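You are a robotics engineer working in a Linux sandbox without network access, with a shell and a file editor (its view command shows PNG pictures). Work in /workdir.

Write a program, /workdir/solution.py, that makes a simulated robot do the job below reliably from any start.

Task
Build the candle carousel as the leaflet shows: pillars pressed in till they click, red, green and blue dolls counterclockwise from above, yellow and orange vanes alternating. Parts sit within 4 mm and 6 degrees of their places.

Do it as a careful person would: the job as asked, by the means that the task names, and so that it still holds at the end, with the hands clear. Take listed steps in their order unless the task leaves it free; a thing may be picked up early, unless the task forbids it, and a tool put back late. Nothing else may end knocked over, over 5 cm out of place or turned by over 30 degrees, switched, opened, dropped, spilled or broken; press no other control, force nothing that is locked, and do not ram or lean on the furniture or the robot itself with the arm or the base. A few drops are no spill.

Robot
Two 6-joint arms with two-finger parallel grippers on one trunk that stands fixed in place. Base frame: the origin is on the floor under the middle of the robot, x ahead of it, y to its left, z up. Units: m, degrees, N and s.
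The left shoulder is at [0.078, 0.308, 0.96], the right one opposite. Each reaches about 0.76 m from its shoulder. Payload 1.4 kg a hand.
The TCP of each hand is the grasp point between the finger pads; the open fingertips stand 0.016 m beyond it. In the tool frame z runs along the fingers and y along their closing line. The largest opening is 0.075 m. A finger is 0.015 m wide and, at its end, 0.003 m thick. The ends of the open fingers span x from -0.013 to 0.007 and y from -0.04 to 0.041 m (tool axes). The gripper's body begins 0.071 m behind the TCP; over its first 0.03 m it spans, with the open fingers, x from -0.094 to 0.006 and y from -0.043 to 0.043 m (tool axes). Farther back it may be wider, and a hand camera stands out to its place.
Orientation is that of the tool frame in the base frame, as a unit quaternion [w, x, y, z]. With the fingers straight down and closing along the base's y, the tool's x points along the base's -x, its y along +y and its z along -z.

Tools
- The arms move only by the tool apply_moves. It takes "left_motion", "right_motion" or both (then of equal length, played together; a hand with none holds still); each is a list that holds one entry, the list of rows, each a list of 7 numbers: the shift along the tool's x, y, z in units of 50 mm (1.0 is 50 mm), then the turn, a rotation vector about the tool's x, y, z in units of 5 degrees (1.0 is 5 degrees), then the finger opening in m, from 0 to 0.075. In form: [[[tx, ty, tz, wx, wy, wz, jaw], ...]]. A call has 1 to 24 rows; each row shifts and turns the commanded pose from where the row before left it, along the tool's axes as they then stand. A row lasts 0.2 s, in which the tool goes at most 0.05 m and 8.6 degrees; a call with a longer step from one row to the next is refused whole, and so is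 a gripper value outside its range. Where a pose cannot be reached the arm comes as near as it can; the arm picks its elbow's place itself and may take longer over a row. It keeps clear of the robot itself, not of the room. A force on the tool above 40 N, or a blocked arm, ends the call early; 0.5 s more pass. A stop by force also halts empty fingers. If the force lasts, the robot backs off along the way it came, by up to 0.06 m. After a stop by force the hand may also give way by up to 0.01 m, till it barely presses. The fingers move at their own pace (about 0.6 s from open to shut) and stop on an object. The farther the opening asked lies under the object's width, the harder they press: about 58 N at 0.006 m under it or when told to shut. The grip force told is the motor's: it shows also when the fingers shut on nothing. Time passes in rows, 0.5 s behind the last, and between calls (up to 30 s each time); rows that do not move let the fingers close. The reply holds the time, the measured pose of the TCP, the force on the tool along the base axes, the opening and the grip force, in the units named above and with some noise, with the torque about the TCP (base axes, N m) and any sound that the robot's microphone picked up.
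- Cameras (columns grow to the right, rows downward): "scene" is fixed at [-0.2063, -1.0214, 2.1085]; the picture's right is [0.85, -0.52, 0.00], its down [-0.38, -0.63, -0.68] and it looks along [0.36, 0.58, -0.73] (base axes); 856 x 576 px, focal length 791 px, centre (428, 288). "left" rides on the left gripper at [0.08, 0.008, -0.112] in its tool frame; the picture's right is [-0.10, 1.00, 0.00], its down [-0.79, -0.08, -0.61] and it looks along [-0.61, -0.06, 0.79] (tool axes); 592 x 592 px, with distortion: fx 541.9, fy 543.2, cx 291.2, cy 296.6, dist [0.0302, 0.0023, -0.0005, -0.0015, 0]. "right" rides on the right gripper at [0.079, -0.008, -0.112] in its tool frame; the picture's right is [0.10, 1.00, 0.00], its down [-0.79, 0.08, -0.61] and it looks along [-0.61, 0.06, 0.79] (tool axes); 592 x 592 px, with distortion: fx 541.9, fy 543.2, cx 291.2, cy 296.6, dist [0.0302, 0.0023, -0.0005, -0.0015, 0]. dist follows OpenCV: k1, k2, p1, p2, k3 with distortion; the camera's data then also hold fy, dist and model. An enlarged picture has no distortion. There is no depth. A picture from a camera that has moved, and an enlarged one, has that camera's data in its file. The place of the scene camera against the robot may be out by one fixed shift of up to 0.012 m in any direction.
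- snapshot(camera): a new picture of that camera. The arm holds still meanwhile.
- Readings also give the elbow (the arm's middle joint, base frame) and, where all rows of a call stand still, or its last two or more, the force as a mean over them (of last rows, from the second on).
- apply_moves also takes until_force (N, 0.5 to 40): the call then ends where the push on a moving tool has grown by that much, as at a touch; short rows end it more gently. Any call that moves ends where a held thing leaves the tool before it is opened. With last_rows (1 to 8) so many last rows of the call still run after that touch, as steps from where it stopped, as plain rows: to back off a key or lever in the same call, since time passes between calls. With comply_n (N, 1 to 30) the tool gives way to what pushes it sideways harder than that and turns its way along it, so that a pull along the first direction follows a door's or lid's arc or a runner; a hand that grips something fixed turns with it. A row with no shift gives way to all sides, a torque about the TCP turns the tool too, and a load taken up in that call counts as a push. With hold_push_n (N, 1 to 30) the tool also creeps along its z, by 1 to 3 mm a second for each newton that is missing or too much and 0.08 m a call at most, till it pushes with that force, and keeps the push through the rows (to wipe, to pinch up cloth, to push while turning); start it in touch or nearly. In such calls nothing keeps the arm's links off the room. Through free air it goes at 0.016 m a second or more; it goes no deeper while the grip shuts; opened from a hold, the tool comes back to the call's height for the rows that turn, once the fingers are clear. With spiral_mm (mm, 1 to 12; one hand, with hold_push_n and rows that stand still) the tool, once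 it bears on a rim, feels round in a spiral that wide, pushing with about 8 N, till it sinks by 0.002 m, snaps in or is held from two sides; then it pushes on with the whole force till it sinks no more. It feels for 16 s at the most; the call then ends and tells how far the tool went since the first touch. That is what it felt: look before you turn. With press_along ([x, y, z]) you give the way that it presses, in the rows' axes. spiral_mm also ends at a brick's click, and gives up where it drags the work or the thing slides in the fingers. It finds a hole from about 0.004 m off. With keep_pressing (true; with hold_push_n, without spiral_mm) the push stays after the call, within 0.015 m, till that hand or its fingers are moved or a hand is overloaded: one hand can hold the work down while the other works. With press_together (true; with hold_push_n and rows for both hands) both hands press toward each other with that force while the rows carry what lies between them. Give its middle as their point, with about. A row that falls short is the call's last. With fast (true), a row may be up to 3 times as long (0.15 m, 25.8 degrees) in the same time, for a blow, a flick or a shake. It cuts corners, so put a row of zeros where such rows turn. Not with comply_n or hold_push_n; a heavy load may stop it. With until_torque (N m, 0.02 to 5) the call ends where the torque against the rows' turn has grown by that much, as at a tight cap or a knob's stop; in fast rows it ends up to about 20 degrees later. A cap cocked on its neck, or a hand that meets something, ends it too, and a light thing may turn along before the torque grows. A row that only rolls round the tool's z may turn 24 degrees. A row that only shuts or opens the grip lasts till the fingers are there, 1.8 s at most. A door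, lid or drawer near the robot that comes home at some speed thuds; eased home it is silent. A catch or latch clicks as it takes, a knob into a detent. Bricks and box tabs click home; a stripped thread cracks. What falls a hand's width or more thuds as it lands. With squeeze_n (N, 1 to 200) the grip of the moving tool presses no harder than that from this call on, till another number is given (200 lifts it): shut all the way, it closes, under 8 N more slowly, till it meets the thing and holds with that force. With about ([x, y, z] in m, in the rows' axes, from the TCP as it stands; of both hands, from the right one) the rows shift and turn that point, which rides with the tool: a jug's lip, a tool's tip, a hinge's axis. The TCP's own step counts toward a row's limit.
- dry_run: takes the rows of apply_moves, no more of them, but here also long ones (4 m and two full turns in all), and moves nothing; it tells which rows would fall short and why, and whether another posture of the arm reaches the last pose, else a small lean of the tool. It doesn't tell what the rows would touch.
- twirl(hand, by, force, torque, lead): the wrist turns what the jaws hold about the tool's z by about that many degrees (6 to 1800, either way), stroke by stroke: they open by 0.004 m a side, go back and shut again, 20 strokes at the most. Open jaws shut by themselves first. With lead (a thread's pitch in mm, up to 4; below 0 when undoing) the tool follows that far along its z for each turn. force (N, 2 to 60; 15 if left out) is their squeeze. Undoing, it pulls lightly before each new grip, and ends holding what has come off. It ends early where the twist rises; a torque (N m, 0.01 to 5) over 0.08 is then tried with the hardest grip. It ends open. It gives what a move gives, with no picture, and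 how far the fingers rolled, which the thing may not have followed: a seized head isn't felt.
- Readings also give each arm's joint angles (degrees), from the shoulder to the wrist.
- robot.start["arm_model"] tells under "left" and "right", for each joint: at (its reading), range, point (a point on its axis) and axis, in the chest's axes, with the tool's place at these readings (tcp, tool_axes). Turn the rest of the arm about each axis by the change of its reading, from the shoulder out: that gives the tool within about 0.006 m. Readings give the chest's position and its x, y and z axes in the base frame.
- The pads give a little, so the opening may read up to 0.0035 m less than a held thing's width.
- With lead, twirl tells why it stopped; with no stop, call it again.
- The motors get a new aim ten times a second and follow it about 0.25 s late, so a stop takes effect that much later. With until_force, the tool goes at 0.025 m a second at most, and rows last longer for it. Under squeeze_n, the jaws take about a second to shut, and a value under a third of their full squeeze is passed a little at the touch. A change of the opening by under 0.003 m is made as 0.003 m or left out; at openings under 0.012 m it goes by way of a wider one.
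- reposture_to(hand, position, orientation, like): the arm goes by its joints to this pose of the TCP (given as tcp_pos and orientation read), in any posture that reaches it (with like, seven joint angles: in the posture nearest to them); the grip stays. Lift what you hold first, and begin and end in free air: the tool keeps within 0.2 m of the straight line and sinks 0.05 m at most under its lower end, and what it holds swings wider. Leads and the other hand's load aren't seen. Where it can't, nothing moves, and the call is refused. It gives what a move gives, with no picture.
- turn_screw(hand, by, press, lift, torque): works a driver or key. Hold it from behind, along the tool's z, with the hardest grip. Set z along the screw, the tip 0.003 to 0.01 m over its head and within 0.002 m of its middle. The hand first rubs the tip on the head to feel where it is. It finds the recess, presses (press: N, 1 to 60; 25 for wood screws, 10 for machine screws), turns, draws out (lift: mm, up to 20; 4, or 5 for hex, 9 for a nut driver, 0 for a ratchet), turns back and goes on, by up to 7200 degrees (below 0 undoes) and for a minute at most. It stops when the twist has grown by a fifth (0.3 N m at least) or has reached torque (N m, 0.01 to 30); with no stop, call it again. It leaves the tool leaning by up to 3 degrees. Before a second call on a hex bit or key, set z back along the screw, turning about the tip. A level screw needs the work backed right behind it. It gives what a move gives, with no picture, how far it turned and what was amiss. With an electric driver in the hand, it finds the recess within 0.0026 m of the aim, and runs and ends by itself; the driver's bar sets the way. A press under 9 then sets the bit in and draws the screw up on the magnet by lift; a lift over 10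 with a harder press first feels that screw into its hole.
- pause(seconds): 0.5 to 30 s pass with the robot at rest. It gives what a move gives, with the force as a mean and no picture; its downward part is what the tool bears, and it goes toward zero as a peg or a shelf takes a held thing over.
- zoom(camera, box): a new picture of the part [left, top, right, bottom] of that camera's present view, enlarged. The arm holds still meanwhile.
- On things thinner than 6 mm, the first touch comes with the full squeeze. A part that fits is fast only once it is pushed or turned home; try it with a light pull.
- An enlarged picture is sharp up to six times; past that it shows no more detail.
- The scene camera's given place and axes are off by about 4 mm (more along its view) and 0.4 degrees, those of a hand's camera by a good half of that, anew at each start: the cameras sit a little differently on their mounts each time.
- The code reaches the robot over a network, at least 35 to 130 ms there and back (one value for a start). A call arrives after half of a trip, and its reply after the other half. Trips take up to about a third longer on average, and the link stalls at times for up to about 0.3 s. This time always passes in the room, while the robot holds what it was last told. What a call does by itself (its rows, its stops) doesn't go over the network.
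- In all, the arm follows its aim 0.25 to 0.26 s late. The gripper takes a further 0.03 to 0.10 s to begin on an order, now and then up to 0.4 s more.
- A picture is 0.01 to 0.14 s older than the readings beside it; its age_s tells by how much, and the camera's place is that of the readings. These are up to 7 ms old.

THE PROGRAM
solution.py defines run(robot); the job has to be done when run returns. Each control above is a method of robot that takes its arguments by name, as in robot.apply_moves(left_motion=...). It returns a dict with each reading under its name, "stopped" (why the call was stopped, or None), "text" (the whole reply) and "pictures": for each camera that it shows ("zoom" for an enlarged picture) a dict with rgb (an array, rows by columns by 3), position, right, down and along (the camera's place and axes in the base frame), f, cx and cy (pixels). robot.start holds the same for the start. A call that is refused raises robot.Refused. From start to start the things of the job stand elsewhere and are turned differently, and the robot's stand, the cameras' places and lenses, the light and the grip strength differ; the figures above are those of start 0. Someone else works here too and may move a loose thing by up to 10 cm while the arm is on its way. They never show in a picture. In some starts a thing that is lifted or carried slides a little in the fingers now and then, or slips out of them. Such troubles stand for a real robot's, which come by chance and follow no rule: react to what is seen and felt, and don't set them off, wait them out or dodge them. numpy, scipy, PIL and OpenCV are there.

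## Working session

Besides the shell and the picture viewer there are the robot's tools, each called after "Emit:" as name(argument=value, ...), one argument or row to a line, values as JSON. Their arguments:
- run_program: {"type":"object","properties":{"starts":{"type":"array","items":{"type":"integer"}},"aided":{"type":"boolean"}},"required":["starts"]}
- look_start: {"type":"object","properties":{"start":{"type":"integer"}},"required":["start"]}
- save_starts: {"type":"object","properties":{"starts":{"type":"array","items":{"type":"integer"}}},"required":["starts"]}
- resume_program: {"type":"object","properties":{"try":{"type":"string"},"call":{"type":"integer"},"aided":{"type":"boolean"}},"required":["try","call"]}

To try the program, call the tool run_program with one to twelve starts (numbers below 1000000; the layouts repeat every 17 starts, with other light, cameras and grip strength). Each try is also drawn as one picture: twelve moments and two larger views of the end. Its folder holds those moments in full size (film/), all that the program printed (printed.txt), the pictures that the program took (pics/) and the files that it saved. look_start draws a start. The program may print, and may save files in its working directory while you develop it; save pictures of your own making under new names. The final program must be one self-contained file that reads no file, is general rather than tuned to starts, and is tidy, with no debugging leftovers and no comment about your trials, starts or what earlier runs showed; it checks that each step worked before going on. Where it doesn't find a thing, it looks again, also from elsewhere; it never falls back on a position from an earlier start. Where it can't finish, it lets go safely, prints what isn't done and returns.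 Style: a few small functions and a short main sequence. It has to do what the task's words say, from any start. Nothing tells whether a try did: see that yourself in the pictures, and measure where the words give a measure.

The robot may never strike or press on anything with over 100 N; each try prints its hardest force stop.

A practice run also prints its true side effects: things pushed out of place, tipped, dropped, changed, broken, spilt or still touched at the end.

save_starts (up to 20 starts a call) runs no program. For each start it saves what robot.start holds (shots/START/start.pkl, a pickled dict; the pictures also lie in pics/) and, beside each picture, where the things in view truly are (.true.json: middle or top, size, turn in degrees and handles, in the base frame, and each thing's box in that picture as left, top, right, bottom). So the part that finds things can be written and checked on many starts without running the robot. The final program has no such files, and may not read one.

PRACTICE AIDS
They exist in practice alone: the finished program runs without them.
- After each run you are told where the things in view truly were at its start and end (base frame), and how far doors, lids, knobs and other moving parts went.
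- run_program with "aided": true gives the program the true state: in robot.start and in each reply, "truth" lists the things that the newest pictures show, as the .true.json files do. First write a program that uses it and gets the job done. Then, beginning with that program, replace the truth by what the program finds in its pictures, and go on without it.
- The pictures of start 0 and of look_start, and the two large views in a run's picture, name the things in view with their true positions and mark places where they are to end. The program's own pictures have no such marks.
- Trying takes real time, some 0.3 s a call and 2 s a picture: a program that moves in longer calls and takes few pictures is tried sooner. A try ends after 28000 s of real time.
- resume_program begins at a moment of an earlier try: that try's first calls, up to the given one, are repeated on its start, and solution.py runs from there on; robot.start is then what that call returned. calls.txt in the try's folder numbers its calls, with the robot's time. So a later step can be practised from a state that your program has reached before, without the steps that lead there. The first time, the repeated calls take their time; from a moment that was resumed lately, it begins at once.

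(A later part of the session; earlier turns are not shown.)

```bash
cd /workdir; cat src/e_kit.py; cat src/h_main.py
```

```text
# ---------------------------------------------------------------- finding the parts

HAND = "finger", "palm", "camera"


class Loose(Thing):
    """A thing that stands on the table, and the patch of colour by which it is picked out."""

    def __init__(self, world, name, shape, patch, yaws=(0,), period=None, slip=8, ahead=0):
        super().__init__(world, name, shape)
        self.patch, self.yaws, self.period, self.slip, self.ahead = patch, yaws, period, slip, ahead
        self.drift = spread(1, yaw=0.5 * bool(period or len(yaws) > 1))


class Kit:
    """The robot's arms and all the parts."""

    def __init__(self, robot):
        world = self.world = World()
        self.arms = self.left, self.right = Arm(world, robot, "left"), Arm(world, robot, "right")
        self.left.other, self.right.other = self.right, self.left
        turns = np.array([0, -20, 20, -40, 40, -60, 60, -80, 80])
        self.base = Loose(world, "base", BASE, ("wood", 20, 100), [-90], 180, 25)
        self.holder = Loose(world, "holder", HOLDER, ("white", 34, 55), turns - 90, slip=12)
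        self.rack = Loose(world, "rack", RACK, ("vane", 35, 100), turns[:5], slip=40, ahead=50)
        self.bridge = Loose(world, "bridge", BRIDGE, ("green", 15, 40), turns - 90, slip=35)
        self.hub = Loose(world, "hub", HUB, ("wood", 16, 39), period=60)
        self.dolls = [Loose(world, colour + " doll", doll_shape(colour), (colour, 26, 18)) for colour in ("red", "green", "blue")]
        self.lights = [Loose(world, "tea light", LIGHT, ("white", 15, 18), slip=4) for _ in range(4)]
        self.turntable = Thing(world, "turntable", TURNTABLE, self.holder, spot(0, 0, HOLDER_TOP), spread(0.3, 0.4, 0.4))
        self.pillars = [Thing(world, "pillar", PILLAR, self.holder, spot(x, 0, HOLDER_TOP), spread(0.4, 0.4, 0.7)) for x in (150, 95)]
        self.vanes = [Thing(world, "vane", vane_shape("vane"), self.rack, spot(0, y, RACK_TOP) @ pose(turn=[0, DEG, 0]),
                            spread(0.4, 0.4, 1, 1)) for y in range(125, -126, -50)]
        self.tints = np.zeros(6)

    def missing(self):
        return [thing for thing in self.world.things if thing.parent is None and not thing.found]


def candidates(view, thing):
    """Places in a picture that have the thing's colour and that no other known thing accounts for."""
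    places, eye = view.blobs(*thing.patch), view.camera.place
    ground = eye + (places - eye) * (TABLE + 2 * MM - eye[2]) / (places[:, 2:] - eye[2])
    others = [other for other in view.world.things if other.found and other.name not in HAND and not other.hangs_on(thing)]
    return places[~view.hidden(ground, view.project(ground), others)]


def guesses(view, thing, near):
    """Frames at which to look for a loose thing, each with how far it may lie from there."""
    places = [place for place in candidates(view, thing)
              if near is None or np.linalg.norm((place - near)[:2]) < 0.13 + thing.ahead * MM]
    known = thing.place.any()
    yaws = [yaw_of(thing.frame)] if thing.period and len(thing.family()) > 1 else np.radians(thing.yaws)
    frames = [(pose([*place[:2], TABLE], UP * yaw) @ spot(-thing.ahead, 0, 0), thing.slip) for yaw in yaws for place in places[:3]]
    return frames + [(pose([*thing.place[:2], TABLE], UP * yaw_of(thing.frame)), 40)] * int(known and thing.slip > 10)


def seek(view, thing, near=None):
    """Looks for a loose thing anywhere in a picture, or within a hand's width of a place. It counts as found only
    if the picture shows most of it where it fits best."""
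    world, family = view.world, thing.family()
    least = 0.62 if len(family) == 1 else 0.52 if thing.place.any() else 0.58
    before, known, best = world.save(), thing.found, (least, None)
    for member in family:
        member.found = True
    for frame, slip in guesses(view, thing, near):
        world.restore(before)
        thing.hang(None, frame, spread(0, 0.1, 0.05) + 100 * thing.drift)
        if view.shows(family) < 0.5 or (view.fit(thing, 0.35, family, spread(slip, slip, 90, 5)) or 0) < 0.35:
            continue
        if thing.period and len(family) == 1:
            view.spin(thing, thing.period / 2)
        thing.loosen(3 * thing.drift)
        share = view.fit(thing, 0.35, family) or 0
        if share > best[0]:
            best = share, world.save() if view.shows(family) > 0.65 else None
        if best[0] > 0.8:
            break
    world.restore(best[1] or before)
    for member in family:
        member.found = known or best[1] is not None
    return best[1] is not None


def track(view, wanted=(), others=None):
    """Fits the wanted things, and before them the others that the picture shows well. Gives the share seen of each."""
    things = [thing for thing in others or view.world.things if thing.found and thing.name not in HAND and thing not in wanted]
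    sizes = {thing: view.outline(thing)[3].sum() for thing in things}
    things = [thing for thing in sorted(things, key=sizes.get, reverse=True)
              if sizes[thing] > 100 or (sizes[thing] > 20 and view.shows([thing]) > 0.6)]
    for thing in wanted:
        if thing.spun and view.fit(thing, 0.35):
            view.spin(thing, thing.spun)
            thing.loosen(2 * thing.drift + spread(0, yaw=1))
            thing.spun = 0
    return {thing: view.fit(thing, 0.5 if thing in wanted else 0.55) or 0 for thing in things + list(wanted)}


def lookout(arm, x, y):
    """A tool pose high over this place, looking outward from the shoulder and as steeply down as the arm allows."""
    shoulder = arm.chain.points[0]
    frames = np.array([tool_pose([x, y, 1.01], np.arctan2(y - shoulder[1], x - shoulder[0]), tilt * DEG) for tilt in range(4, 50, 2)])
    return frames[arm.posture(frames)[1].argmax()]


def scan(kit, view):
    """Gives up the loose things that a picture should show and does not, and looks in it for all that are missing."""
    track(view)
    loose = [thing for thing in kit.world.things if thing.parent is None and isinstance(thing, Loose)]
    for thing in loose:
        family = [member for member in thing.family() if member.found]
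        if thing.found and view.shows(family) > 0.7 and (view.fit(thing, np.inf, family) or 1) < 0.5:
            log('NOTE given up', thing.name)
            thing.lose()
        if not thing.found:
            seek(view, thing)
    kit.tints += [view.tint(vane) if vane.found else 0 for vane in kit.vanes]


def survey(kit):
    """Looks over the table from above until every part is found."""
    elsewhere = np.random.default_rng().uniform(-0.025, 0.025, (3, 2)) + [(0.41, 0.2), (0.38, 0.45), (0.27, 0.23)]
    for places in ([(0.38, 0.12), (0.43, 0.32), (0.26, 0.32)], elsewhere):
        for arm in [arm for arm in kit.arms if not arm.held]:
            for x, y in places:
                travel(arm, lookout(arm, x, arm.sign * y))
                view = arm.view()
                view.fit(arm.fingers[0], 0.65, arm.fingers)
                scan(kit, view)
        if not kit.missing() and (np.abs(kit.tints) > 20).sum() >= 5:
            return
    raise Failed("not found: " + ", ".join(thing.name for thing in kit.missing()))


# ---------------------------------------------------------------- the leaflet's steps

def bearing(seat):
    """In which direction a seat lies from its owner's middle."""
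    return np.arctan2(*(seat.frame[:3, 3] - seat.owner.place)[1::-1])


def renumber(thing, period, yaw):
    """Counts the like seats of a round thing from the one that lies nearest to this direction (degrees)."""
    off = yaw_of(thing.frame) - yaw * DEG
    thing.correct(np.r_[np.zeros(5), wrap(off, period * DEG) - off])


def begin(kit):
    for arm in kit.arms:
        arm.glide(lookout(arm, *arm.place[:2]), step=0.03)
    survey(kit)
    for rank, index in enumerate(kit.tints.argsort()):
        kit.vanes[index].name = "orange vane" if rank < 3 else "yellow vane"
    log('NOTE tints', kit.tints.round())


def place_base(kit):
    """Sets the base where the hands reach all its pockets: near the front edge, one pillar behind the other."""
    renumber(kit.base, 180, 0)
    frames = [shifted(pose(WORK_SPOT), [0, y * MM, 0]) for y in range(-20, 41, 5)]
    steer(kit, kit.base, GRIPS["base"], roomiest(kit, kit.base, frames, pose(WORK_SPOT)))


def fit_turntable(kit):
    install(kit, [kit.turntable], Seat(kit.base, spot(0, 0, BASE_TOP + 0.3), slack=0.7, play=spread(0.7, 0.2, 0.3, 2)))


def fit_doll(kit):
    """Red, green and blue have their seats counterclockwise; the turntable is turned to bring each within reach."""
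    doll = handiest(kit, [doll for doll in kit.dolls if not doll.built_in])
    angle = 120 * kit.dolls.index(doll)
    if kit.turntable.family() == [kit.turntable]:
        renumber(kit.turntable, 120, 145 - angle)
    seat = Seat(kit.turntable, spot(0, 0, 0, angle) @ spot(DOLL_SPAN, 0, DISC_TOP - 5))
    beyond = wrap(bearing(seat) - 150 * DEG)
    if abs(beyond) > 70 * DEG:
        steer(kit, kit.turntable, GRIPS["turntable"], kit.turntable.frame @ pose(turn=UP * (np.sign(beyond) * 45 * DEG - beyond)))
    install(kit, [doll], seat)


def fit_pillar(kit, side):
    install(kit, kit.pillars, Seat(kit.base, spot(side * PILLAR_SPAN, 0, BASE_TOP), slack=0.7, clicks=True))


def fit_light(kit, angle):
    install(kit, kit.lights, Seat(kit.base, spot(0, 0, 0, angle) @ spot(LIGHT_SPAN, 0, BASE_TOP - 5), slack=0.35))


def fit_far_light(kit):
    """Only the left hand reaches the far left pocket, so the right one passes it a tea light by way of the near one."""
    if not kit.left.held and not any(light.parent is kit.base for light in kit.lights):
        fit_light(kit, 135)
    for light in kit.lights:
        light.built_in = False
    fit_light(kit, 45)


def fit_bridge(kit):
    """Where no hand can take the bridge across its middle, the fingers first rake it nearer and askew."""
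    bridge, seat = kit.bridge, Seat(kit.base, spot(0, 0, BASE_TOP + PILLAR_TOP - 0.6), 180, 0.4, guide=kit.turntable, free=15.4)
    for _ in range(4):
        if bridge.parent or bridge.place[0] < 0.52 or choose_grasp(kit, [bridge], seat):
            break
        renumber(bridge, 180, -90)
        nearer = min(bridge.place[0] / MM - 40, 580)
        frames = [spot(nearer - x, y, TABLE / MM, yaw) for x in (0, 20) for y in range(250, 311, 20) for yaw in (-68, -112)]
        stroke(kit, bridge, BRIDGE_HOOK, roomiest(kit, bridge, frames, bridge.frame))
    install(kit, [bridge], seat)


def fit_hub(kit):
    install(kit, [kit.hub], Seat(kit.turntable, spot(0, 0, SHAFT_TOP), play=spread(0.7, 0.4, 0.8, 1.5)))
    for thing in [kit.turntable] + kit.dolls:
        thing.found = False  # from now on they turn along unseen
    renumber(kit.hub, 60, 45)


def fit_vane(kit, number):
    """Puts a vane into the slot that faces the right hand's way, and by it turns the next slot there."""
    seat = Seat(kit.hub, spot(0, 0, 0, 60 * number) @ spot(SLOT_SPAN, 0, HUB_TOP), 360, 0.25)
    handles = [vane.local @ GRIPS["vane"].sites[0] for vane in kit.vanes if vane.built_in]
    if not handles:
        renumber(kit.hub, 60, 45)
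    elif abs(wrap(bearing(seat) - 45 * DEG)) > 35 * DEG:
        steer(kit, kit.hub, Grip(7.5, 12.9, 6, 0, 25, handles), kit.hub.frame @ pose(turn=UP * wrap(55 * DEG - bearing(seat))))
    arm, vane = fetch(kit, [vane for vane in kit.vanes if vane.name.startswith(("yellow", "orange")[number % 2])], seat)
    put_in(arm, vane, seat)
    if number < 5:
        drag(arm, kit.hub, way_of(kit.hub, kit.hub.frame @ pose(turn=-UP * bearing(seat)))[1:])
    leave(arm, vane, seat)
    vane.rest = seat.local @ pose([0.3 * MM, 0, 0.6 * MM], [0, 2.3 * DEG, 0])  # the blade's weight tips it within its play


STEPS = [("finding the parts", begin), ("the base", place_base), ("the turntable", fit_turntable),
         ("doll 1", fit_doll), ("doll 2", fit_doll), ("doll 3", fit_doll),
         ("the near pillar", fit_pillar, -1), ("the far pillar", fit_pillar, 1), ("tea light 1", fit_far_light),
         ("tea light 2", fit_light, 315), ("tea light 3", fit_light, 135), ("tea light 4", fit_light, 225),
         ("the bridge", fit_bridge), ("the hub", fit_hub), *(("vane %d" % (k + 1), fit_vane, k) for k in range(6))]


# ---------------------------------------------------------------- when things go wrong

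def withdraw(arm):
    """Takes a hand straight out of a tight place, and then out of the way."""
    if arm.held and arm.gap < grip_of(arm.held).width - 6 * MM:
        arm.held.lose()
        arm.held = None
    if not arm.held and arm.jaw == 0:
        arm.set_jaw(arm.gap + 0.006)
    if clearance(arm, arm.true[None], obstacles(arm), hand_shapes(arm))[0] < 4 * MM:
        out = shifted(arm.frame, UP * (grip_of(arm.held).depth + 0.005)) if arm.held else arm.frame @ BACK
        if arm.posture(out)[1]:
            arm.glide(out, force=0)
    park(arm)


def give_up_part(arm, margin=6 * MM):
    """Sets what a hand holds back where it was taken."""
    if arm.held:
        travel(arm, shifted(arm.source[0], UP * (grip_of(arm.held).depth + HOVER)))
        put_back(arm, margin)


def recover(kit, afresh):
    """After a step has failed: frees the hands, and looks for whatever is no longer where it was."""
    for arm in kit.arms:
        arm.bias.loosen(SLACK)
        withdraw(arm)
        if afresh and arm.held:
            give_up_part(arm)
            park(arm)
    if kit.missing():
        survey(kit)
    pocket_free = not all(light.parent for light in kit.lights)
    if kit.turntable.built_in and pocket_free and np.linalg.norm(kit.base.place - WORK_SPOT) > 0.055:
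        place_base(kit)


def persist(kit, step, *details, tries=8):
    """Does a step, and after a failure does it again. Gives the last trouble, or None once it has worked."""
    for attempt in range(tries):
        try:
            if attempt:
                recover(kit, afresh=attempt % 3 == 0)
            return step(kit, *details)
        except (Failed, kit.left.robot.Refused, ValueError) as trouble:
            log('TROUBLE', type(trouble).__name__, trouble)
            last = str(trouble)
    return last


def clear_hands(kit):
    """Sets down what a hand still holds, and takes both hands away from the work."""
    for arm in kit.arms:
        for margin in (6 * MM, 6 * MM, 0.03):
            give_up_part(arm, margin)
        withdraw(arm)


def run(robot):
    kit = Kit(robot)
    for done, (_, *step) in enumerate(STEPS):
        trouble = persist(kit, *step)
        if trouble:
            print("Stopped: %s. Not done: %s." % (trouble, ", ".join(name for name, *_ in STEPS[done:])))
            break
    else:
        print("The carousel is built.")
    trouble = persist(kit, clear_hands, tries=3)
    if trouble:
        print("The hands are not clear: %s." % trouble)
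```

```bash
cd /workdir; cat src/g_hand.py
```

```text
# ---------------------------------------------------------------- handling

def refit(view, thing, least):
    """Fits a thing that is not quite as expected, allowing it and the hand that holds it ever more to have shifted."""
    tries = []
    for wider in (0, 3, 8):
        before = view.world.save()
        thing.loosen(thing.drift * wider)
        if isinstance(thing.parent, Arm):
            thing.parent.loosen(SLACK * wider / 4)
        tries.append(((view.fit(thing, least) or 0) - 0.01 * wider, view.world.save()))
        view.world.restore(before)
    share, state = max(tries, key=lambda entry: entry[0])
    if share > least:
        view.world.restore(state)
    return share > least


def look(arm, *wanted, close=None):
    """Takes a picture, and with the other hand one of a point from close, and fits what they show. The wanted things
    may have shifted; each must be seen. Gives the first picture."""
    if arm.held and arm.gap < grip_of(arm.held).width - 6 * MM:
        raise Failed("the %s slipped out of the fingers" % arm.held.name)
    for thing in arm.world.things:
        thing.shake(1 if thing in wanted or thing is wanted[0].root() else 0.1)
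    views, unseen = [], set(wanted)
    for eye, point, others in [(arm, None, None), (arm.other, close, wanted[0].root().family())][:1 + (close is not None)]:
        eye.shake(np.full(6, 0.85))
        view = eye.view(point)
        views.append(view)
        shares = track(view, wanted, others)
        for thing in wanted:
            plain = view.outline(thing)[3].sum() > 60 and (others or thing is arm.held)
            if shares[thing] >= 0.5 or plain and refit(view, thing, 0.45):
                unseen.discard(thing)
    for thing in filter(unseen.__contains__, wanted):
        if not any([refit(view, thing, 0.3 if thing is arm.held else 0.42) for view in views]):
            miss(views[0], thing)
    return views[0]


def miss(view, thing):
    """Deals with a thing that is not where it was: it or its carrier may have been moved a little, or be lost."""
    root = thing.root()
    if root is not thing and refit(view, root, 0.55):
        root = thing
    elif root.parent is None and isinstance(root, Loose) and seek(view, root, root.place) and refit(view, thing, 0.42):
        return
    if not isinstance(root.parent, Arm):
        root.lose()
    raise Failed("the %s is not where it should be" % thing.name)


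def park(arm, point=None):
    """Takes an idle hand out of the way, to where its camera looks at this point of the carousel."""
    crowded = point is not None and arm.sign * point[1] > 0.05 and point[2] < TABLE + 0.05
    eye = np.array([0.21, 0.46, 1.0] if crowded else [0.24, 0.38, 1.07]) * [1, arm.sign, 1]
    way = (WORK_SPOT if point is None else point) - eye
    frame = tool_pose(0 * UP, np.arctan2(way[1], way[0]), np.arctan2(np.hypot(*way[:2]), -way[2]) - 23 * DEG)
    off = np.linalg.norm(arm.camera.place - eye)
    if arm.held:
        travel(arm, lookout(arm, 0.42, arm.sign * 0.3))
    elif off > 0.13 or point is not None and (off > 0.05 or frame[:3, 2] @ arm.frame[:3, 2] < np.cos(5 * DEG)):
        travel(arm, shifted(frame, eye - carry(frame, arm.mount[:3, 3])), OPEN)


def reach(arm, part, grip, hold):
    """Brings the open hand round a part, looking on the way. If it ends too far off, it draws back and comes anew."""
    def station(back):
        return part.frame @ hold @ spot(0, 0, -back)

    park(arm.other)
    arm.jaw = grip.opening
    travel(arm, station(60))
    near_enough, expected = np.clip((grip.opening - grip.width) / 4, 1.5 * MM, 3 * MM), part.place
    look(arm, part)
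    for count, backs in enumerate([(40, 26), (12,)] + [(0,)] * 5):
        if np.linalg.norm(part.place - expected) > 0.02:
            raise Failed("the %s has moved" % part.name)
        if count > 2:
            arm.glide(station(15), step=0.003)
        arm.glide(*map(station, backs), step=0.003 + backs[-1] * 1e-4)
        look(arm, part)
        log('   miss', (inv(station(0)) @ arm.frame)[:3, 3] / MM, rotvec((inv(station(0)) @ arm.frame)[:3, :3]) / DEG, 'z %.1f' % ((arm.place[2] - station(0)[2, 3]) / MM))
        off = (arm.place - station(0)[:3, 3]) / max(1, count / 3.3)
        if np.linalg.norm(off) < near_enough and abs(off[2]) < 1.6 * MM:
            return
    raise Failed("the fingers do not get round the " + part.name)


def grab(arm, part, grip):
    """Shuts the fingers on a part."""
    arm.set_jaw(0, squeeze_n=grip.squeeze)
    log('   gap %.1f' % (arm.gap / MM))
    if not -4 * MM < arm.gap - grip.width < 2.5 * MM:
        arm.set_jaw(grip.opening)
        raise Failed("the fingers missed the " + part.name)


def rock_out(arm, height):
    """Lifts with a rocking wrist, so that a tenon does not jam in its slot."""
    rows = np.arange(int(height / (0.55 * MM)))
    postures = np.linspace(arm.true, arm.chain.inverse(shifted(arm.frame, UP * height), arm.true)[0], len(rows))
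    postures[:, 4] += 0.9 * DEG * np.sin(rows * np.pi / 4)
    arm.follow(postures[1:], 0)


def pick(arm, part, hold):
    """Takes a part and lifts it clear; from then on it rides with the tool."""
    grip, rack = grip_of(part), part.parent if part.parent and part.parent.shape is RACK else None
    part.tried.append(part.frame @ hold)
    reach(arm, part, grip, hold)
    local, keyed = inv(arm.frame) @ part.frame, len(grip.holds) < 3
    grab(arm, part, grip)
    local[1, 3] = 0
    start = arm.frame
    arm.held, arm.clicked, arm.source = part, False, (start, part.parent, part.local, part.drift)
    part.settle(arm, local, spread(0.3, 0.3, 0.4, 0.4 * keyed))
    part.loosen(3.3 * part.drift)
    if rack:
        rock_out(arm, grip.depth + 0.002)
    else:
        arm.glide(shifted(start, UP * (grip.depth + 0.002)), step=0.003, force=0)
    arm.glide(shifted(start, UP * (grip.depth + HOVER)), force=0)
    arm.friction.forget(5)
    view = look(arm, part)
    if rack and not refit(view, rack, 0.52) and put_back(arm):
        raise Failed("the rack came along with the " + part.name)


def put_back(arm, margin=6 * MM):
    """Lowers the held part to where it was taken. Lets go if it gets there, else lifts it again; tells which."""
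    part, above, (start, *lay) = arm.held, arm.frame, arm.source
    arm.glide(start, step=0.003, force=2)
    if arm.place[2] > start[2, 3] + margin:
        arm.glide(above, force=0)
        return False
    part.settle(*lay)
    part.root().loosen(4 * part.root().drift)
    let_go(arm, grip_of(part))
    return True


def let_go(arm, grip):
    """Opens the hand and draws it back."""
    arm.held = None
    arm.set_jaw(grip.opening)
    arm.glide(arm.frame @ spot(0, 0, -15), arm.frame @ BACK, step=0.006)


def drag(arm, thing, way, force=0):
    """Takes a thing that the hand holds or touches through these frames, without lifting it."""
    local, movable, gap = inv(thing.frame) @ arm.frame, thing.parent is None, arm.gap
    if arm.glide(*(frame @ local for frame in way), step=0.008, force=force) and arm.gap > gap - 2 * MM:
        behind = np.clip(arm.chain.inverse(way[-1] @ local, arm.true)[0] - arm.true, -2.5 * DEG, 2.5 * DEG)
        arm.follow([arm.true + behind * share for share in (1, 1.4, 1.8)], force)
    moved = inv(thing.frame) @ arm.frame @ inv(local)
    thing.correct(np.r_[moved[:2, 3] * movable, 0, 0, 0, yaw_of(moved)])
    thing.loosen(spread(10 * movable, yaw=6))
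    thing.spun = 40 * (thing.shape in (BASE, TURNTABLE) and len(thing.family()) == 1)


def stroke(kit, thing, grip, goal):
    """Slides or turns a thing toward this frame, as far as one hold allows. A grip with no squeeze only pushes."""
    arm, hold, way = choose_stroke(kit, thing, grip, way_of(thing, goal))
    reach(arm, thing, grip, hold)
    if grip.squeeze:
        grab(arm, thing, grip)
    drag(arm, thing, way, 4 * (thing is kit.base))
    let_go(arm, grip)
    look(arm, thing)


def steer(kit, thing, grip, goal):
    """Slides or turns a thing, stroke by stroke, to about this frame."""
    for _ in range(7):
        off = inv(thing.frame) @ way_of(thing, goal)[-1]
        log('  left to go', off[:3, 3] / MM, yaw_of(off) / DEG)
        if np.linalg.norm(off[:3, 3]) < 0.013 and abs(yaw_of(off)) < 7 * DEG:
            return
        stroke(kit, thing, grip, goal)
    raise Failed("the %s does not go where it is wanted" % thing.name)


# ---------------------------------------------------------------- putting in

class Seat:
    """The place of a part on its owner. With no period (degrees) the part may face any way. It has to be lined up to
    within the slack (mm) where it meets the rim, and then lies within the play. With a guide, the rim is the shoulder
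    of that shaft, which lies by the free way (mm) below its tip."""

    def __init__(self, owner, local, period=None, slack=0.5, play=spread(0.5, 0.3, 0.5, 0.3), guide=None, free=0, clicks=False):
        self.owner, self.local, self.period, self.play, self.guide = owner, local, period and period * DEG, play, guide
        self.slack, self.free, self.clicks = slack * MM, free * MM, clicks
        self.turns = np.array([spot(0, 0, 0, yaw) for yaw in range(0, 360, period or 12)])

    @property
    def frame(self):
        return self.owner.frame @ self.local

    def facing(self, frame):
        """The seat, turned by whole periods (or freely) so that it faces most like this frame."""
        turn = yaw_of(inv(self.frame) @ frame)
        return self.frame @ pose(turn=UP * (turn - wrap(turn, self.period) if self.period else turn))

    def height(self, part):
        return (inv(self.frame) @ part.frame)[2, 3]

    def rim(self, part):
        return grip_of(part).depth - self.free

    def mouth(self, part):
        """The frame of the part as it meets the rim."""
        frame = shifted(self.facing(part.frame), UP * self.rim(part))
        if self.guide:
            frame[:2, 3] = carry(self.guide.frame, UP * SHAFT_TOP * MM)[:2]
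        return frame

    def look(self, arm, part):
        look(arm, self.guide or self.owner, part, close=self.mouth(part)[:3, 3])

    def holds(self, part):
        """Whether the part sits well here."""
        off = inv(self.facing(part.frame)) @ part.frame
        log('   sits', off[:3, 3] / MM, rotvec(off[:3, :3]) / DEG)
        return np.linalg.norm(off[:3, 3]) < 3.2 * MM and np.linalg.norm(rotvec(off[:3, :3])) < 5 * DEG


def landing(arm, part, goal):
    """The turns of the shoulder and the two wrist bends that land the foot of a held part as at the goal frame, and
    by how much it lands aside if either bend is left out."""
    foot, turns = UP * part.shape.points[:, 2].min(), np.zeros(6)
    for _ in range(3):
        frame, jacobian = arm.chain.forward(arm.true + turns)
        point = carry(frame @ part.local, foot)
        lever = jacobian[:3] + np.cross(jacobian[3:].T, point - frame[:3, 3]).T
        turns[[1, 3, 4]] += np.linalg.solve(lever[:, [1, 3, 4]], carry(goal, foot) - point)
    return turns, np.linalg.norm(lever - np.outer(lever[:, 1], lever[2] / lever[2, 1]), axis=0) * np.abs(turns)


def dip(arm, turn, force=None):
    """Lowers or raises the tool by the shoulder alone: the other joints stay stuck, so the way is known exactly."""
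    arm.follow([arm.true + SHOULDER * part for part in np.linspace(0, turn, 2 + int(abs(turn) / (0.35 * DEG)))[1:]], force)


def line_up(arm, part, seat, aside):
    """Brings a held part close over its seat, so that a dip of the shoulder lands it there. Gives that dip."""
    for count in range(22):
        seat.look(arm, part)
        goal = shifted(seat.mouth(part), aside)
        if np.linalg.norm((goal[:3, 3] - part.place)[:2]) > 0.025:
            raise Failed("the seat of the %s has moved" % part.name)
        turns, misses = landing(arm, part, goal)
        posture = arm.chain.inverse(goal @ inv(part.local), arm.true)[0]
        crooked = np.linalg.norm(rotvec((inv(goal) @ arm.chain.forward(arm.true + turns)[0] @ part.local)[:3, :3]))
        over = part.place[2] - goal[2, 3] - seat.free
        log('   hover', (inv(goal) @ part.frame)[:3, 3] / MM, 'crooked %.1f' % (crooked / DEG), 'turns', np.round(turns / DEG, 2).tolist(), misses[3:5] / MM)
        if crooked > (1 if seat.free else 1.5) * DEG or over > 14 * MM:
            arm.nudge(posture - arm.true - SHOULDER * (seat.free + 7 * MM) / -arm.chain.forward(posture)[1][2, 1])
        elif misses.max() < seat.slack * (1 + count / 15):
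            break
        elif over < 2 * MM:
            dip(arm, -0.8 * DEG)
        else:
            arm.nudge(turns * (misses > 0.7 * seat.slack))
    return turns[1]


def wriggle(arm, goal, force):
    """Presses toward a tool pose while the wrist goes round in small circles."""
    centre = arm.chain.inverse(goal, arm.true)[0] - (arm.true - arm.q) + arm.friction.lead(SHOULDER) + arm.bear(force, arm.q)
    angles = np.arange(13) * np.pi / 3
    size = (1.6 + 0.9 * np.sin(angles / 4)) * DEG
    circle = np.outer(size * np.cos(angles), np.eye(6)[3]) + np.outer(size * np.sin(angles), np.eye(6)[4])
    arm.send([*(centre + circle), centre, centre])


def ease_in(arm, part, seat, aside):
    """Lowers a held part into its seat. Tells whether it got there."""
    dip(arm, line_up(arm, part, seat, aside) + 1.3 * DEG, 0)
    log('   dipped', (inv(seat.frame) @ part.frame)[:3, 3] / MM)
    for attempt in range(4):
        seat.look(arm, part)
        log('   seen', (inv(seat.frame) @ part.frame)[:3, 3] / MM, rotvec((inv(seat.facing(part.frame)) @ part.frame)[:3, :3]) / DEG)
        if seat.height(part) < (5 if seat.clicks else 1.8) * MM:
            return True
        if seat.height(part) > seat.rim(part) - 1 * MM or attempt == 3:
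            return False
        goal = seat.facing(part.frame) @ inv(part.local)
        if attempt:
            wriggle(arm, goal, 3)
        else:
            arm.glide(goal, step=0.003, force=3)


def press_home(arm, part):
    for force in (12, 20, 27, 33, 33):
        if not arm.clicked:
            arm.follow([arm.true], force)
            log('   pressed', force, arm.clicked, part.place / MM)
    if not arm.clicked:
        raise Failed("the %s did not click" % part.name)


def next_aim(seat, misses):
    """Where the opening most likely lies from where it seems to be, after the part has met the rim at these places."""
    scale, places = 1.7 * seat.slack, box(np.arange(-15, 16) / 5, np.arange(-15, 16) / 5, [0])
    odds = np.exp(-0.5 * (places ** 2).sum(1))
    for place in misses:
        odds *= 1 - 0.8 * np.exp(-((places - place / scale) ** 2).sum(1))
    return scale * places[odds.argmax()]


def put_in(arm, part, seat):
    """Carries a held part to its seat and puts it in. After a miss it lifts the part and aims a little differently."""
    grip, holds, misses = grip_of(part), seat.turns @ inv(part.local), []
    choice = best_of(ease(arm, part, seat.frame, grip, holds, BRUSHING - MM))
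    if choice is None:
        raise Failed("the seat of the %s is out of reach" % part.name)
    park(arm.other, seat.mouth(part)[:3, 3])
    travel(arm, shifted(seat.frame @ holds[choice], UP * (grip.depth + HOVER)))
    part.loosen(3 * part.drift)
    for _ in range(12):
        if ease_in(arm, part, seat, next_aim(seat, misses)):
            return seat.clicks and press_home(arm, part)
        misses.append((part.place - seat.mouth(part)[:3, 3]) * [1, 1, 0])
        dip(arm, (grip.depth + 0.007 - seat.height(part)) / arm.chain.forward(arm.q)[1][2, 1])
    raise Failed("the %s did not go in" % part.name)


def leave(arm, part, seat):
    """Lets go of a part in its seat and checks how it sits."""
    part.hang(seat.owner, inv(seat.owner.frame) @ seat.facing(part.frame), seat.play * 2)
    part.drift, part.spun = seat.play, {TURNTABLE: 60, HUB: 30}.get(part.shape, 0)
    let_go(arm, grip_of(part))
    seat.look(arm, part)
    if not seat.holds(part):
        raise Failed("the %s does not sit well" % part.name)
    part.built_in, part.rest = True, seat.local


def fetch(kit, parts, seat):
    """Takes one of these like parts for the seat, first of all one that sits badly there. Gives the arm and the part."""
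    for arm in kit.arms:
        if arm.held in parts:
            return arm, arm.held
    parts = [part for part in parts if not part.built_in]
    parts = [part for part in parts if part.parent is seat.owner] or parts
    grasp = choose_grasp(kit, parts, seat) or choose_grasp(kit, parts, seat, BRUSHING)
    if grasp is None:
        raise Failed("no grasp for the " + parts[0].name)
    pick(*grasp)
    return grasp[:2]


def install(kit, parts, seat):
    arm, part = fetch(kit, parts, seat)
    put_in(arm, part, seat)
    leave(arm, part, seat)
```

```bash
cd /workdir; cat src/d_arm.py
```

```text
# ---------------------------------------------------------------- the arms

JOINTS = [0, 1, 3, 4, 5, 6]
SLACK = np.array([0.2, 0.3, 0.3, 0.3, 0.25, 0.25]) * DEG
FRICTION = np.array([0.3, 1.4, 1.2, 1.15, 1.0, 0.8]) * DEG
SWING = np.array([0.7, 1.1, 1.5, 1.8, 1.6, 1.4]) * DEG
SHOULDER = np.eye(6)[1]
STIFFNESS = np.array([80, 80, 80, 20, 10, 10])
ELBOW_LEAST = 30 * DEG
OPEN = 0.075
GUARD = box(range(-160, 71, 23), range(-110, 111, 22), range(-260, 81, 34)) * MM  # the room that a hand wants to itself


class Failed(Exception):
    """A step did not work."""


def tool_pose(point, heading, tilt):
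    """The tool at a point, its fingers leaning from straight down toward the heading."""
    return pose(point, UP * heading) @ pose(turn=[0, np.pi - tilt, 0])


def shifted(frame, shift):
    return pose(shift) @ frame


class Chain:
    """Kinematics of one arm, for many postures at once."""

    def __init__(self, start, side):
        model, chest = start["arm_model"][side], np.array(start["chest position"])
        self.at, self.limits = np.radians(model["at"])[JOINTS], np.radians(model["range"])[JOINTS].T
        self.limits[0, 2] = ELBOW_LEAST
        self.points, self.axes = np.array(model["point"])[JOINTS] + chest, unit(np.array(model["axis"])[JOINTS])
        self.tool = pose(model["tcp"] + chest, rotvec(np.array(model["tool_axes"]).T))
        self.screws = np.zeros((6, 4, 4))
        self.screws[:, :3, :3] = np.cross(np.eye(3), self.axes[:, None])
        self.screws[:, :3, 3] = np.cross(self.points, self.axes)

    def forward(self, q):
        """The tool's pose and its Jacobian."""
        angles = (q - self.at)[..., None, None]
        links = np.eye(4) + np.sin(angles) * self.screws + (1 - np.cos(angles)) * (self.screws @ self.screws)
        for k in range(1, 6):
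            links[..., k, :, :] = links[..., k - 1, :, :] @ links[..., k, :, :]
        frame = links[..., 5, :, :] @ self.tool
        axes = (links[..., :3, :3] @ self.axes[..., None])[..., 0]
        points = (links[..., :3, :3] @ self.points[..., None])[..., 0] + links[..., :3, 3]
        return frame, np.concatenate([np.cross(axes, frame[..., None, :3, 3] - points), axes], -1).swapaxes(-1, -2)

    def within(self, q):
        """The nearest posture that leaves each joint some room."""
        return np.clip(q, self.limits[0] + 4 * DEG, self.limits[1] - 4 * DEG)

    def inverse(self, frames, near=None):
        """Joint angles for these poses, and whether each is reached."""
        q = np.broadcast_to(np.radians([0, 40, 80, 30, 90, 0]) if near is None else near, frames.shape[:-2] + (6,))
        for _ in range(30):
            now, jacobian = self.forward(q)
            error = np.concatenate([frames[..., :3, 3] - now[..., :3, 3],
                                    rotvec(frames[..., :3, :3] @ now[..., :3, :3].swapaxes(-1, -2))], -1)
            if np.abs(error).max() < 1e-6:
                break
            turned_over = jacobian.swapaxes(-1, -2)
            step = np.linalg.solve(turned_over @ jacobian + 1e-5 * np.eye(6), turned_over @ error[..., None])[..., 0]
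            q = np.clip(q + step / np.maximum(1, np.abs(step).max(-1, keepdims=True) / 0.4), *self.limits)
        return q, np.abs(error).max(-1) < 1e-4


class Friction:
    """How far each motor's aim has to run ahead of its joint: a sag that wanders and a drag, learnt from the moves."""
    WANDER, SCATTER = np.array([0.02, 0.06, 0.13, 0.1, 0.04, 0.02]) * DEG, np.array([0.08, 0.15, 0.25, 0.25, 0.12, 0.12]) * DEG

    def __init__(self):
        self.lag, self.doubt = np.c_[np.zeros(6), FRICTION], np.zeros((6, 2, 2))
        self.forget(20, 0.2)

    def forget(self, moves, share=0.0):
        self.doubt = self.doubt + np.c_[moves * self.WANDER ** 2, (share * FRICTION) ** 2][..., None] * np.eye(2)

    def lead(self, ways=0.0):
        return self.lag[:, 0] + self.lag[:, 1] * ways

    def learn(self, ways, leads):
        terms = np.c_[np.abs(ways), ways]
        shared = (self.doubt @ terms[..., None])[..., 0]
        gain = shared / ((shared * terms).sum(1) + self.SCATTER ** 2)[:, None]
        self.lag = self.lag + gain * (leads - self.lead(ways)).clip(-1.5 * DEG, 1.5 * DEG)[:, None]
        self.lag[:, 1] = self.lag[:, 1].clip(0.6 * FRICTION, 1.4 * FRICTION)
        self.doubt = self.doubt - gain[..., None] * shared[:, None]


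class Offsets(Node):
    """Six joint errors."""

    def correct(self, step):
        self.local = self.local + step


class Arm(Offsets):
    """The true tool frame of one arm: the joint readings plus a lasting bias and a passing slack."""

    def __init__(self, world, robot, side):
        super().__init__(world, None, np.zeros(6), SLACK)
        self.bias = Offsets(world, None, np.zeros(6), np.full(6, 2.5 * DEG))
        self.robot, self.side, self.chain = robot, side, Chain(robot.start, side)
        self.q, self.jaw, self.clicked = self.chain.at, OPEN, False
        self.held = self.source = None  # the part in the hand; the tool's pose as it was taken, and how it lay
        self.friction, self.sign = Friction(), 1 if side == "left" else -1
        self.fingers = [Thing(world, "finger", finger_shape(side), self) for side in (-1, 1)]
        self.read(robot.start)
        self.aim, self.commanded = self.q, self.chain.forward(self.q)[0]
        world.narrow(self.twists(self.place)[:3], 4 * MM)  # the fingertips lie near their reading, however they are turned
        picture = self.lens = robot.start["pictures"][side]
        self.mount = inv(self.commanded) @ self.camera_pose(picture)
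        self.camera = Node(world, self, self.mount, spread(2, 2.5, 0.2, 0.2))
        grey = picture["rgb"][-80:].mean((0, 1))  # the gripper's body fills the picture's lower edge
        self.camera.gains = np.float32(grey.min() / grey / 255)
        self.parts = self.fingers + [Thing(world, "palm", PALM, self),
                                     Thing(world, "camera", camera_shape(self.mount), self.camera, inv(self.mount))]
        for part in self.parts:
            part.found = True

    @property
    def true(self):
        return self.q + self.bias.local + self.local

    @property
    def frame(self):
        return self.chain.forward(self.true)[0]

    def twists(self, about):
        frame, jacobian = self.chain.forward(self.true)
        jacobian[:3] += np.cross(jacobian[3:].T, about - frame[:3, 3]).T
        out = np.zeros((6, len(self.world.cov)))
        out[:, self.terms] = out[:, self.bias.terms] = jacobian
        return out

    @staticmethod
    def camera_pose(picture):
        return pose(picture["position"], rotvec(np.c_[picture["right"], picture["down"], picture["along"]]))

    def shake(self, keep):
        """Forgets all but these shares of what is known about the slack."""
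        self.local = self.local * keep
        self.world.cov[self.terms] *= keep[:, None]
        self.world.cov[:, self.terms] *= keep
        self.loosen(SLACK * np.sqrt(1 - keep ** 2))

    def moved_to(self, q):
        """Takes new joint readings; the slack is the less known the farther the joints went."""
        travel, self.q = np.abs(q - self.q), q
        self.shake(np.exp(-travel / (4 * DEG) - travel.max() / (30 * DEG)))
        self.bias.loosen(np.full(6, 0.04 * DEG * np.sqrt(travel.max())))
        self.friction.forget(1 + travel.max() / (5 * DEG), 0.1 * np.sqrt(travel.max()))

    def read(self, reply):
        q = np.radians(reply[self.side + "_joint angles"])[JOINTS]
        frame, jacobian = self.chain.forward(q)
        miss = reply[self.side + "_tcp_pos"] - frame[:3, 3]
        self.moved_to(q + jacobian[:3].T @ np.linalg.solve(jacobian[:3] @ jacobian[:3].T + 0.01 * np.eye(3), miss))
        self.reply, self.gap = reply, reply[self.side + "_finger_gap"]
        self.clicked = self.clicked or any(sound in reply.get("text", "") for sound in ("click", "snap"))
        for finger, side in zip(self.fingers, (-1, 1)):
            finger.local = pose([0, side * self.gap / 2, 0])

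    def view(self, point=None):
        """A new picture; with a point, an enlarged one of what lies within 8 cm of it."""
        if point is None:
            return View(self.robot.snapshot(camera=self.side)["pictures"][self.side], self.camera)
        x, y, depth = carry(inv(self.camera.frame), point)
        scale, size = self.lens["f"] / depth, len(self.lens["rgb"])
        half = int(np.clip(0.08 * scale, 50, size / 2))
        x, y = np.clip([self.lens["cx"] + scale * x, self.lens["cy"] + scale * y], half, size - half).astype(int).tolist()
        return View(self.robot.zoom(camera=self.side, box=[x - half, y - half, x + half, y + half])["pictures"]["zoom"], self.camera)

    def send(self, aims, jaw=None, **options):
        """Gives the motors these joint aims, one a row, and then a new opening. Tells whether all ran without a stop."""
        rows, last, before = [], self.commanded, self.aim
        for aim in np.clip(aims, self.chain.limits[0] + 0.5 * DEG, self.chain.limits[1] - 0.5 * DEG):
            whole = inv(last) @ self.chain.forward(aim)[0]
            count = int(1 + max(np.linalg.norm(whole[:3, 3]) / 0.044, np.linalg.norm(rotvec(whole[:3, :3])) / (7.5 * DEG)))
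            for q in np.linspace(before, aim, count + 1)[1:]:
                frame = self.chain.forward(q)[0]
                step, last = inv(last) @ frame, frame
                rows.append((q, frame, [*(step[:3, 3] / 0.05).tolist(), *(rotvec(step[:3, :3]) / (5 * DEG)).tolist(), self.jaw]))
            before = aim
        if jaw is not None:
            self.jaw = float(jaw)
            rows.append((before, last, [0] * 6 + [self.jaw]))
        for k in range(0, len(rows), 24):
            reply = self.robot.apply_moves(**{self.side + "_motion": [[row for _, _, row in rows[k:k + 24]]]}, **options)
            self.aim, self.commanded, _ = rows[k:k + 24][-1]
            self.read(reply)
            if reply["stopped"] or "out of reach" in reply["text"]:
                self.start_afresh(not reply["stopped"])
                return False
        return True

    def start_afresh(self, tell=True):
        """Makes the measured pose the commanded one. After a stop the robot has done so itself."""
        self.aim, self.commanded = self.q, self.chain.forward(self.q)[0]
        if tell:
            position, orientation, like = (list(self.reply[self.side + key]) for key in ("_tcp_pos", "_orientation", "_joint angles"))
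            self.read(self.robot.reposture_to(hand=self.side, position=position, orientation=orientation, like=like))

    def bear(self, force, q):
        """The extra aim with which the joints press straight down with this force."""
        return -force * self.chain.forward(q)[1][..., 2, :] / STIFFNESS

    def follow(self, postures, force=None):
        """Goes through these true postures, one a row, pressing down with a force. With none, it learns the friction."""
        start, lead = self.q, self.friction.lead
        qs = np.r_[[start], np.array(postures) - (self.true - start)]
        ways = np.array(list(accumulate(np.diff(qs, axis=0), lambda way, step: np.where(np.abs(step) > 0.02 * DEG, np.sign(step), way),
                                        initial=np.zeros(6))))[1:]
        rows = np.minimum(np.arange(len(ways) + (3 if force else 2)), len(ways) - 1)
        rising = np.minimum(np.arange(1, len(rows) + 1) / 3, 1)[:, None]
        aims = (qs[1:] + lead(ways))[rows] + rising * self.bear(force or 0, qs[1:][rows])
        if not self.send([start + lead(0.7 * ways[0]), *aims]):
            return False
        ways = ways[-1]
        slid = (((qs[-1] - qs[-5:]) * ways).max(0) > 0.4 * DEG) | ((qs[-1] - self.q) * ways > 0.1 * DEG)
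        log('      J', ((self.q - qs[-1]) / DEG * 100).round().astype(int), (ways * slid).astype(int), force, side=self.side, data=(self.q, self.aim, ways * slid, force, qs))
        if force is None and np.abs(self.q - qs[-1]).max() > 5 * DEG:
            self.start_afresh()
            return False
        if force is None:
            self.friction.learn(ways * slid, self.aim - self.q)
        return True

    def posture(self, frames):
        """True joint angles for true tool poses, and whether each can be reached with some room to spare."""
        q, reached = self.chain.inverse(frames)
        read = q - self.bias.local
        return q, reached & (self.chain.within(read) == read).all(-1)

    def glide(self, *frames, step=0.005, force=None):
        """Goes straight through tool poses that lie close together."""
        postures, place = [self.true], self.place
        for frame in frames:
            goal, reached = self.chain.inverse(frame, postures[-1])
            if not reached:
                raise Failed("a pose is out of reach")
            length = max(np.linalg.norm(frame[:3, 3] - place), np.abs(goal - postures[-1]).max() * 0.1, 1e-6)
            postures += list(np.linspace(postures[-1], goal, int(np.ceil(length / step)) + 1)[1:])
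            place = frame[:3, 3]
        return self.follow(postures[1:], force)

    def nudge(self, turns):
        """Turns joints by less than they would slip from rest: they swing back and come anew, always from one side."""
        back = np.minimum(turns - SWING, 0) * (turns != 0)
        self.follow([self.true + back + (turns - back) * share for share in (0, 0, 0.35, 0.7, 1)])

    def set_jaw(self, opening, **options):
        """Eases off any push, and then moves the fingers."""
        self.send([self.q + self.friction.lead()] * 3, opening, **options)


# ---------------------------------------------------------------- keeping clear

def obstacles(arm, but=()):
    """Points on all other things, each where it was last known to be."""
    return np.vstack([carry(thing.frame, thing.shape.skin) for thing in arm.world.things
                      if not thing.hangs_on(arm) and thing not in but])


def hand_shapes(arm, opening=None):
    """The shapes that ride on the tool, each with its pose there."""
    shapes = [(thing.shape, inv(arm.frame) @ thing.frame) for thing in arm.world.things
              if thing.hangs_on(arm) and thing not in arm.fingers]
    return shapes + [(finger.shape, finger.local if opening is None else pose([0, side * opening / 2, 0]))
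                     for finger, side in zip(arm.fingers, (-1, 1))]


def clearance(arm, postures, points, shapes, far=0.05, floor=TABLE):
    """For each posture, the least distance of the hand, its load and the wrist from these points and the table."""
    out = np.full(len(postures), far)
    for group, qs in ((shapes, postures), ([(WRIST, np.eye(4))], postures * [1, 1, 1, 1, 1, 0])):
        hulls = [(carry(local, corners), planes @ inv(local)) for shape, local in group for corners, planes in shape.hulls]
        every = np.vstack([corners for corners, _ in hulls])
        bounds = [(corners.min(0), corners.max(0)) for corners, _ in hulls]
        for k, frame in enumerate(arm.chain.forward(qs)[0]):
            placed = carry(frame, every)
            out[k] = min(out[k], placed[:, 2].min() - floor)
            near = carry(inv(frame), inside(points, placed.min(0) - out[k], placed.max(0) + out[k]))
            for (low, high), (_, planes) in zip(bounds, hulls):
                close = inside(near, low - max(out[k], 0), high + max(out[k], 0))
                if len(close):
                    out[k] = min(out[k], np.maximum(depth_outside(planes, close), np.maximum(low - close, close - high).max(1)).min())
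    return out


def inside(points, low, high):
    for axis in (2, 1, 0):
        points = points[(points[:, axis] > low[axis]) & (points[:, axis] < high[axis])]
    return points


def leg(arm, start, end, points, shapes, least):
    """The rows of a straight move of the joints, the shorter the less room there is; None if it is blocked."""
    ends = arm.chain.forward(np.array([start, end]))[0][:, :3, 3]
    length = max(np.linalg.norm(ends[1] - ends[0]), 0.25 * np.abs(end - start).max(), 1e-4)
    done, rows = 0.0, []
    while done < 1:
        posture = start + done * (end - start)
        room = clearance(arm, posture[None], points, shapes)[0]
        if room < least(posture):
            return None
        done = min(1.0, done + np.clip(0.7 * room, 0.004, 0.035) / length)
        rows.append(start + done * (end - start))
    return rows


def route(arm, start, goal, points, shapes):
    """Rows from one posture to another that keep clear of the points: out, across and in. None if there are none."""
    ends, random = arm.chain.forward(np.array([start, goal]))[0], np.random.default_rng()
    room = np.minimum(clearance(arm, np.array([start, goal]), points, shapes), 0.008) - 1.5 * MM

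    def least(posture):
        away = np.linalg.norm(ends[:, :3, 3] - arm.chain.forward(posture)[0][:3, 3], axis=1)
        return min(0.015, (room + 0.12 * np.maximum(away - 0.06, 0)).min())

    def branches(ways, attempt):
        """More ways out: first up from the end; then on from where the known ones lead, by the shoulder or at random."""
        stems = ways[-16:] if attempt == 1 else [ways[k] for k in random.integers(len(ways), size=16)]
        vias = np.array([stem[-1] for stem in stems])
        frames = arm.chain.forward(vias)[0]
        if attempt == 0:
            back = unit(frames[0, :3, 0] * [1, 1, 0])
            frames[:, :3, 3] += [(UP + out * back) * up * random.uniform(0.9, 1.1)
                                 for up in (0.04, 0.09, 0.15, 0.22) for out in (-0.3, 0, 0.4, 0.8)]
        else:
            frames[:, :3, 3] += random.normal(0.03 * UP, 0.04, (len(stems), 3))
            frames = frames @ [pose(turn=random.normal(0, 10 * DEG, 3)) for _ in stems]
        vias = vias - SHOULDER * 14 * DEG if attempt == 1 else arm.chain.inverse(frames)[0]
        vias = arm.chain.within(vias - arm.bias.local) + arm.bias.local
        legs = [leg(arm, stem[-1], via, points, shapes, least) for stem, via in zip(stems, vias)]
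        return [stem + rows for stem, rows in zip(stems, legs) if rows]

    outs, ins, tried, best = [[start]], [[goal]], set(), None
    for attempt in range(12):
        outs, ins = outs + branches(outs, attempt), ins + branches(ins, attempt)
        pairs = sorted((len(first + last) + np.abs(first[-1] - last[-1]).max() * 0.25 / 0.035, a, b)
                       for a, first in enumerate(outs) for b, last in enumerate(ins) if (a, b) not in tried)
        for length, a, b in pairs[:170]:
            tried.add((a, b))
            middle = not (best and length >= 0.85 * len(best)) and leg(arm, outs[a][-1], ins[b][-1], points, shapes, least)
            if middle:
                rows = outs[a][1:] + middle + ins[b][-2::-1]
                best = min(best or rows, rows, key=len)
        if best:
            return best


def travel(arm, frame, jaw=None):
    """Takes the tool to a pose along a free way; the fingers take a new opening once they are there."""
    goal, reached = arm.chain.inverse(frame)
    points, shapes, guard = obstacles(arm), hand_shapes(arm, None if arm.held else arm.jaw), carry(arm.other.frame, GUARD)
    if clearance(arm, np.array([arm.true, goal]), guard, shapes, floor=0).min() > 0.015:
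        points = np.vstack([points, guard])
    rows = reached and route(arm, arm.true, goal, points, shapes)
    if not rows:
        raise Failed("no free way for the %s arm" % arm.side)
    if not arm.follow(rows[:-1] + [(rows[-1] + ([arm.true] + rows)[-2]) / 2, rows[-1]]):
        raise Failed("the %s arm was stopped on its way" % arm.side)
    if jaw not in (None, arm.jaw):
        arm.set_jaw(jaw)
```

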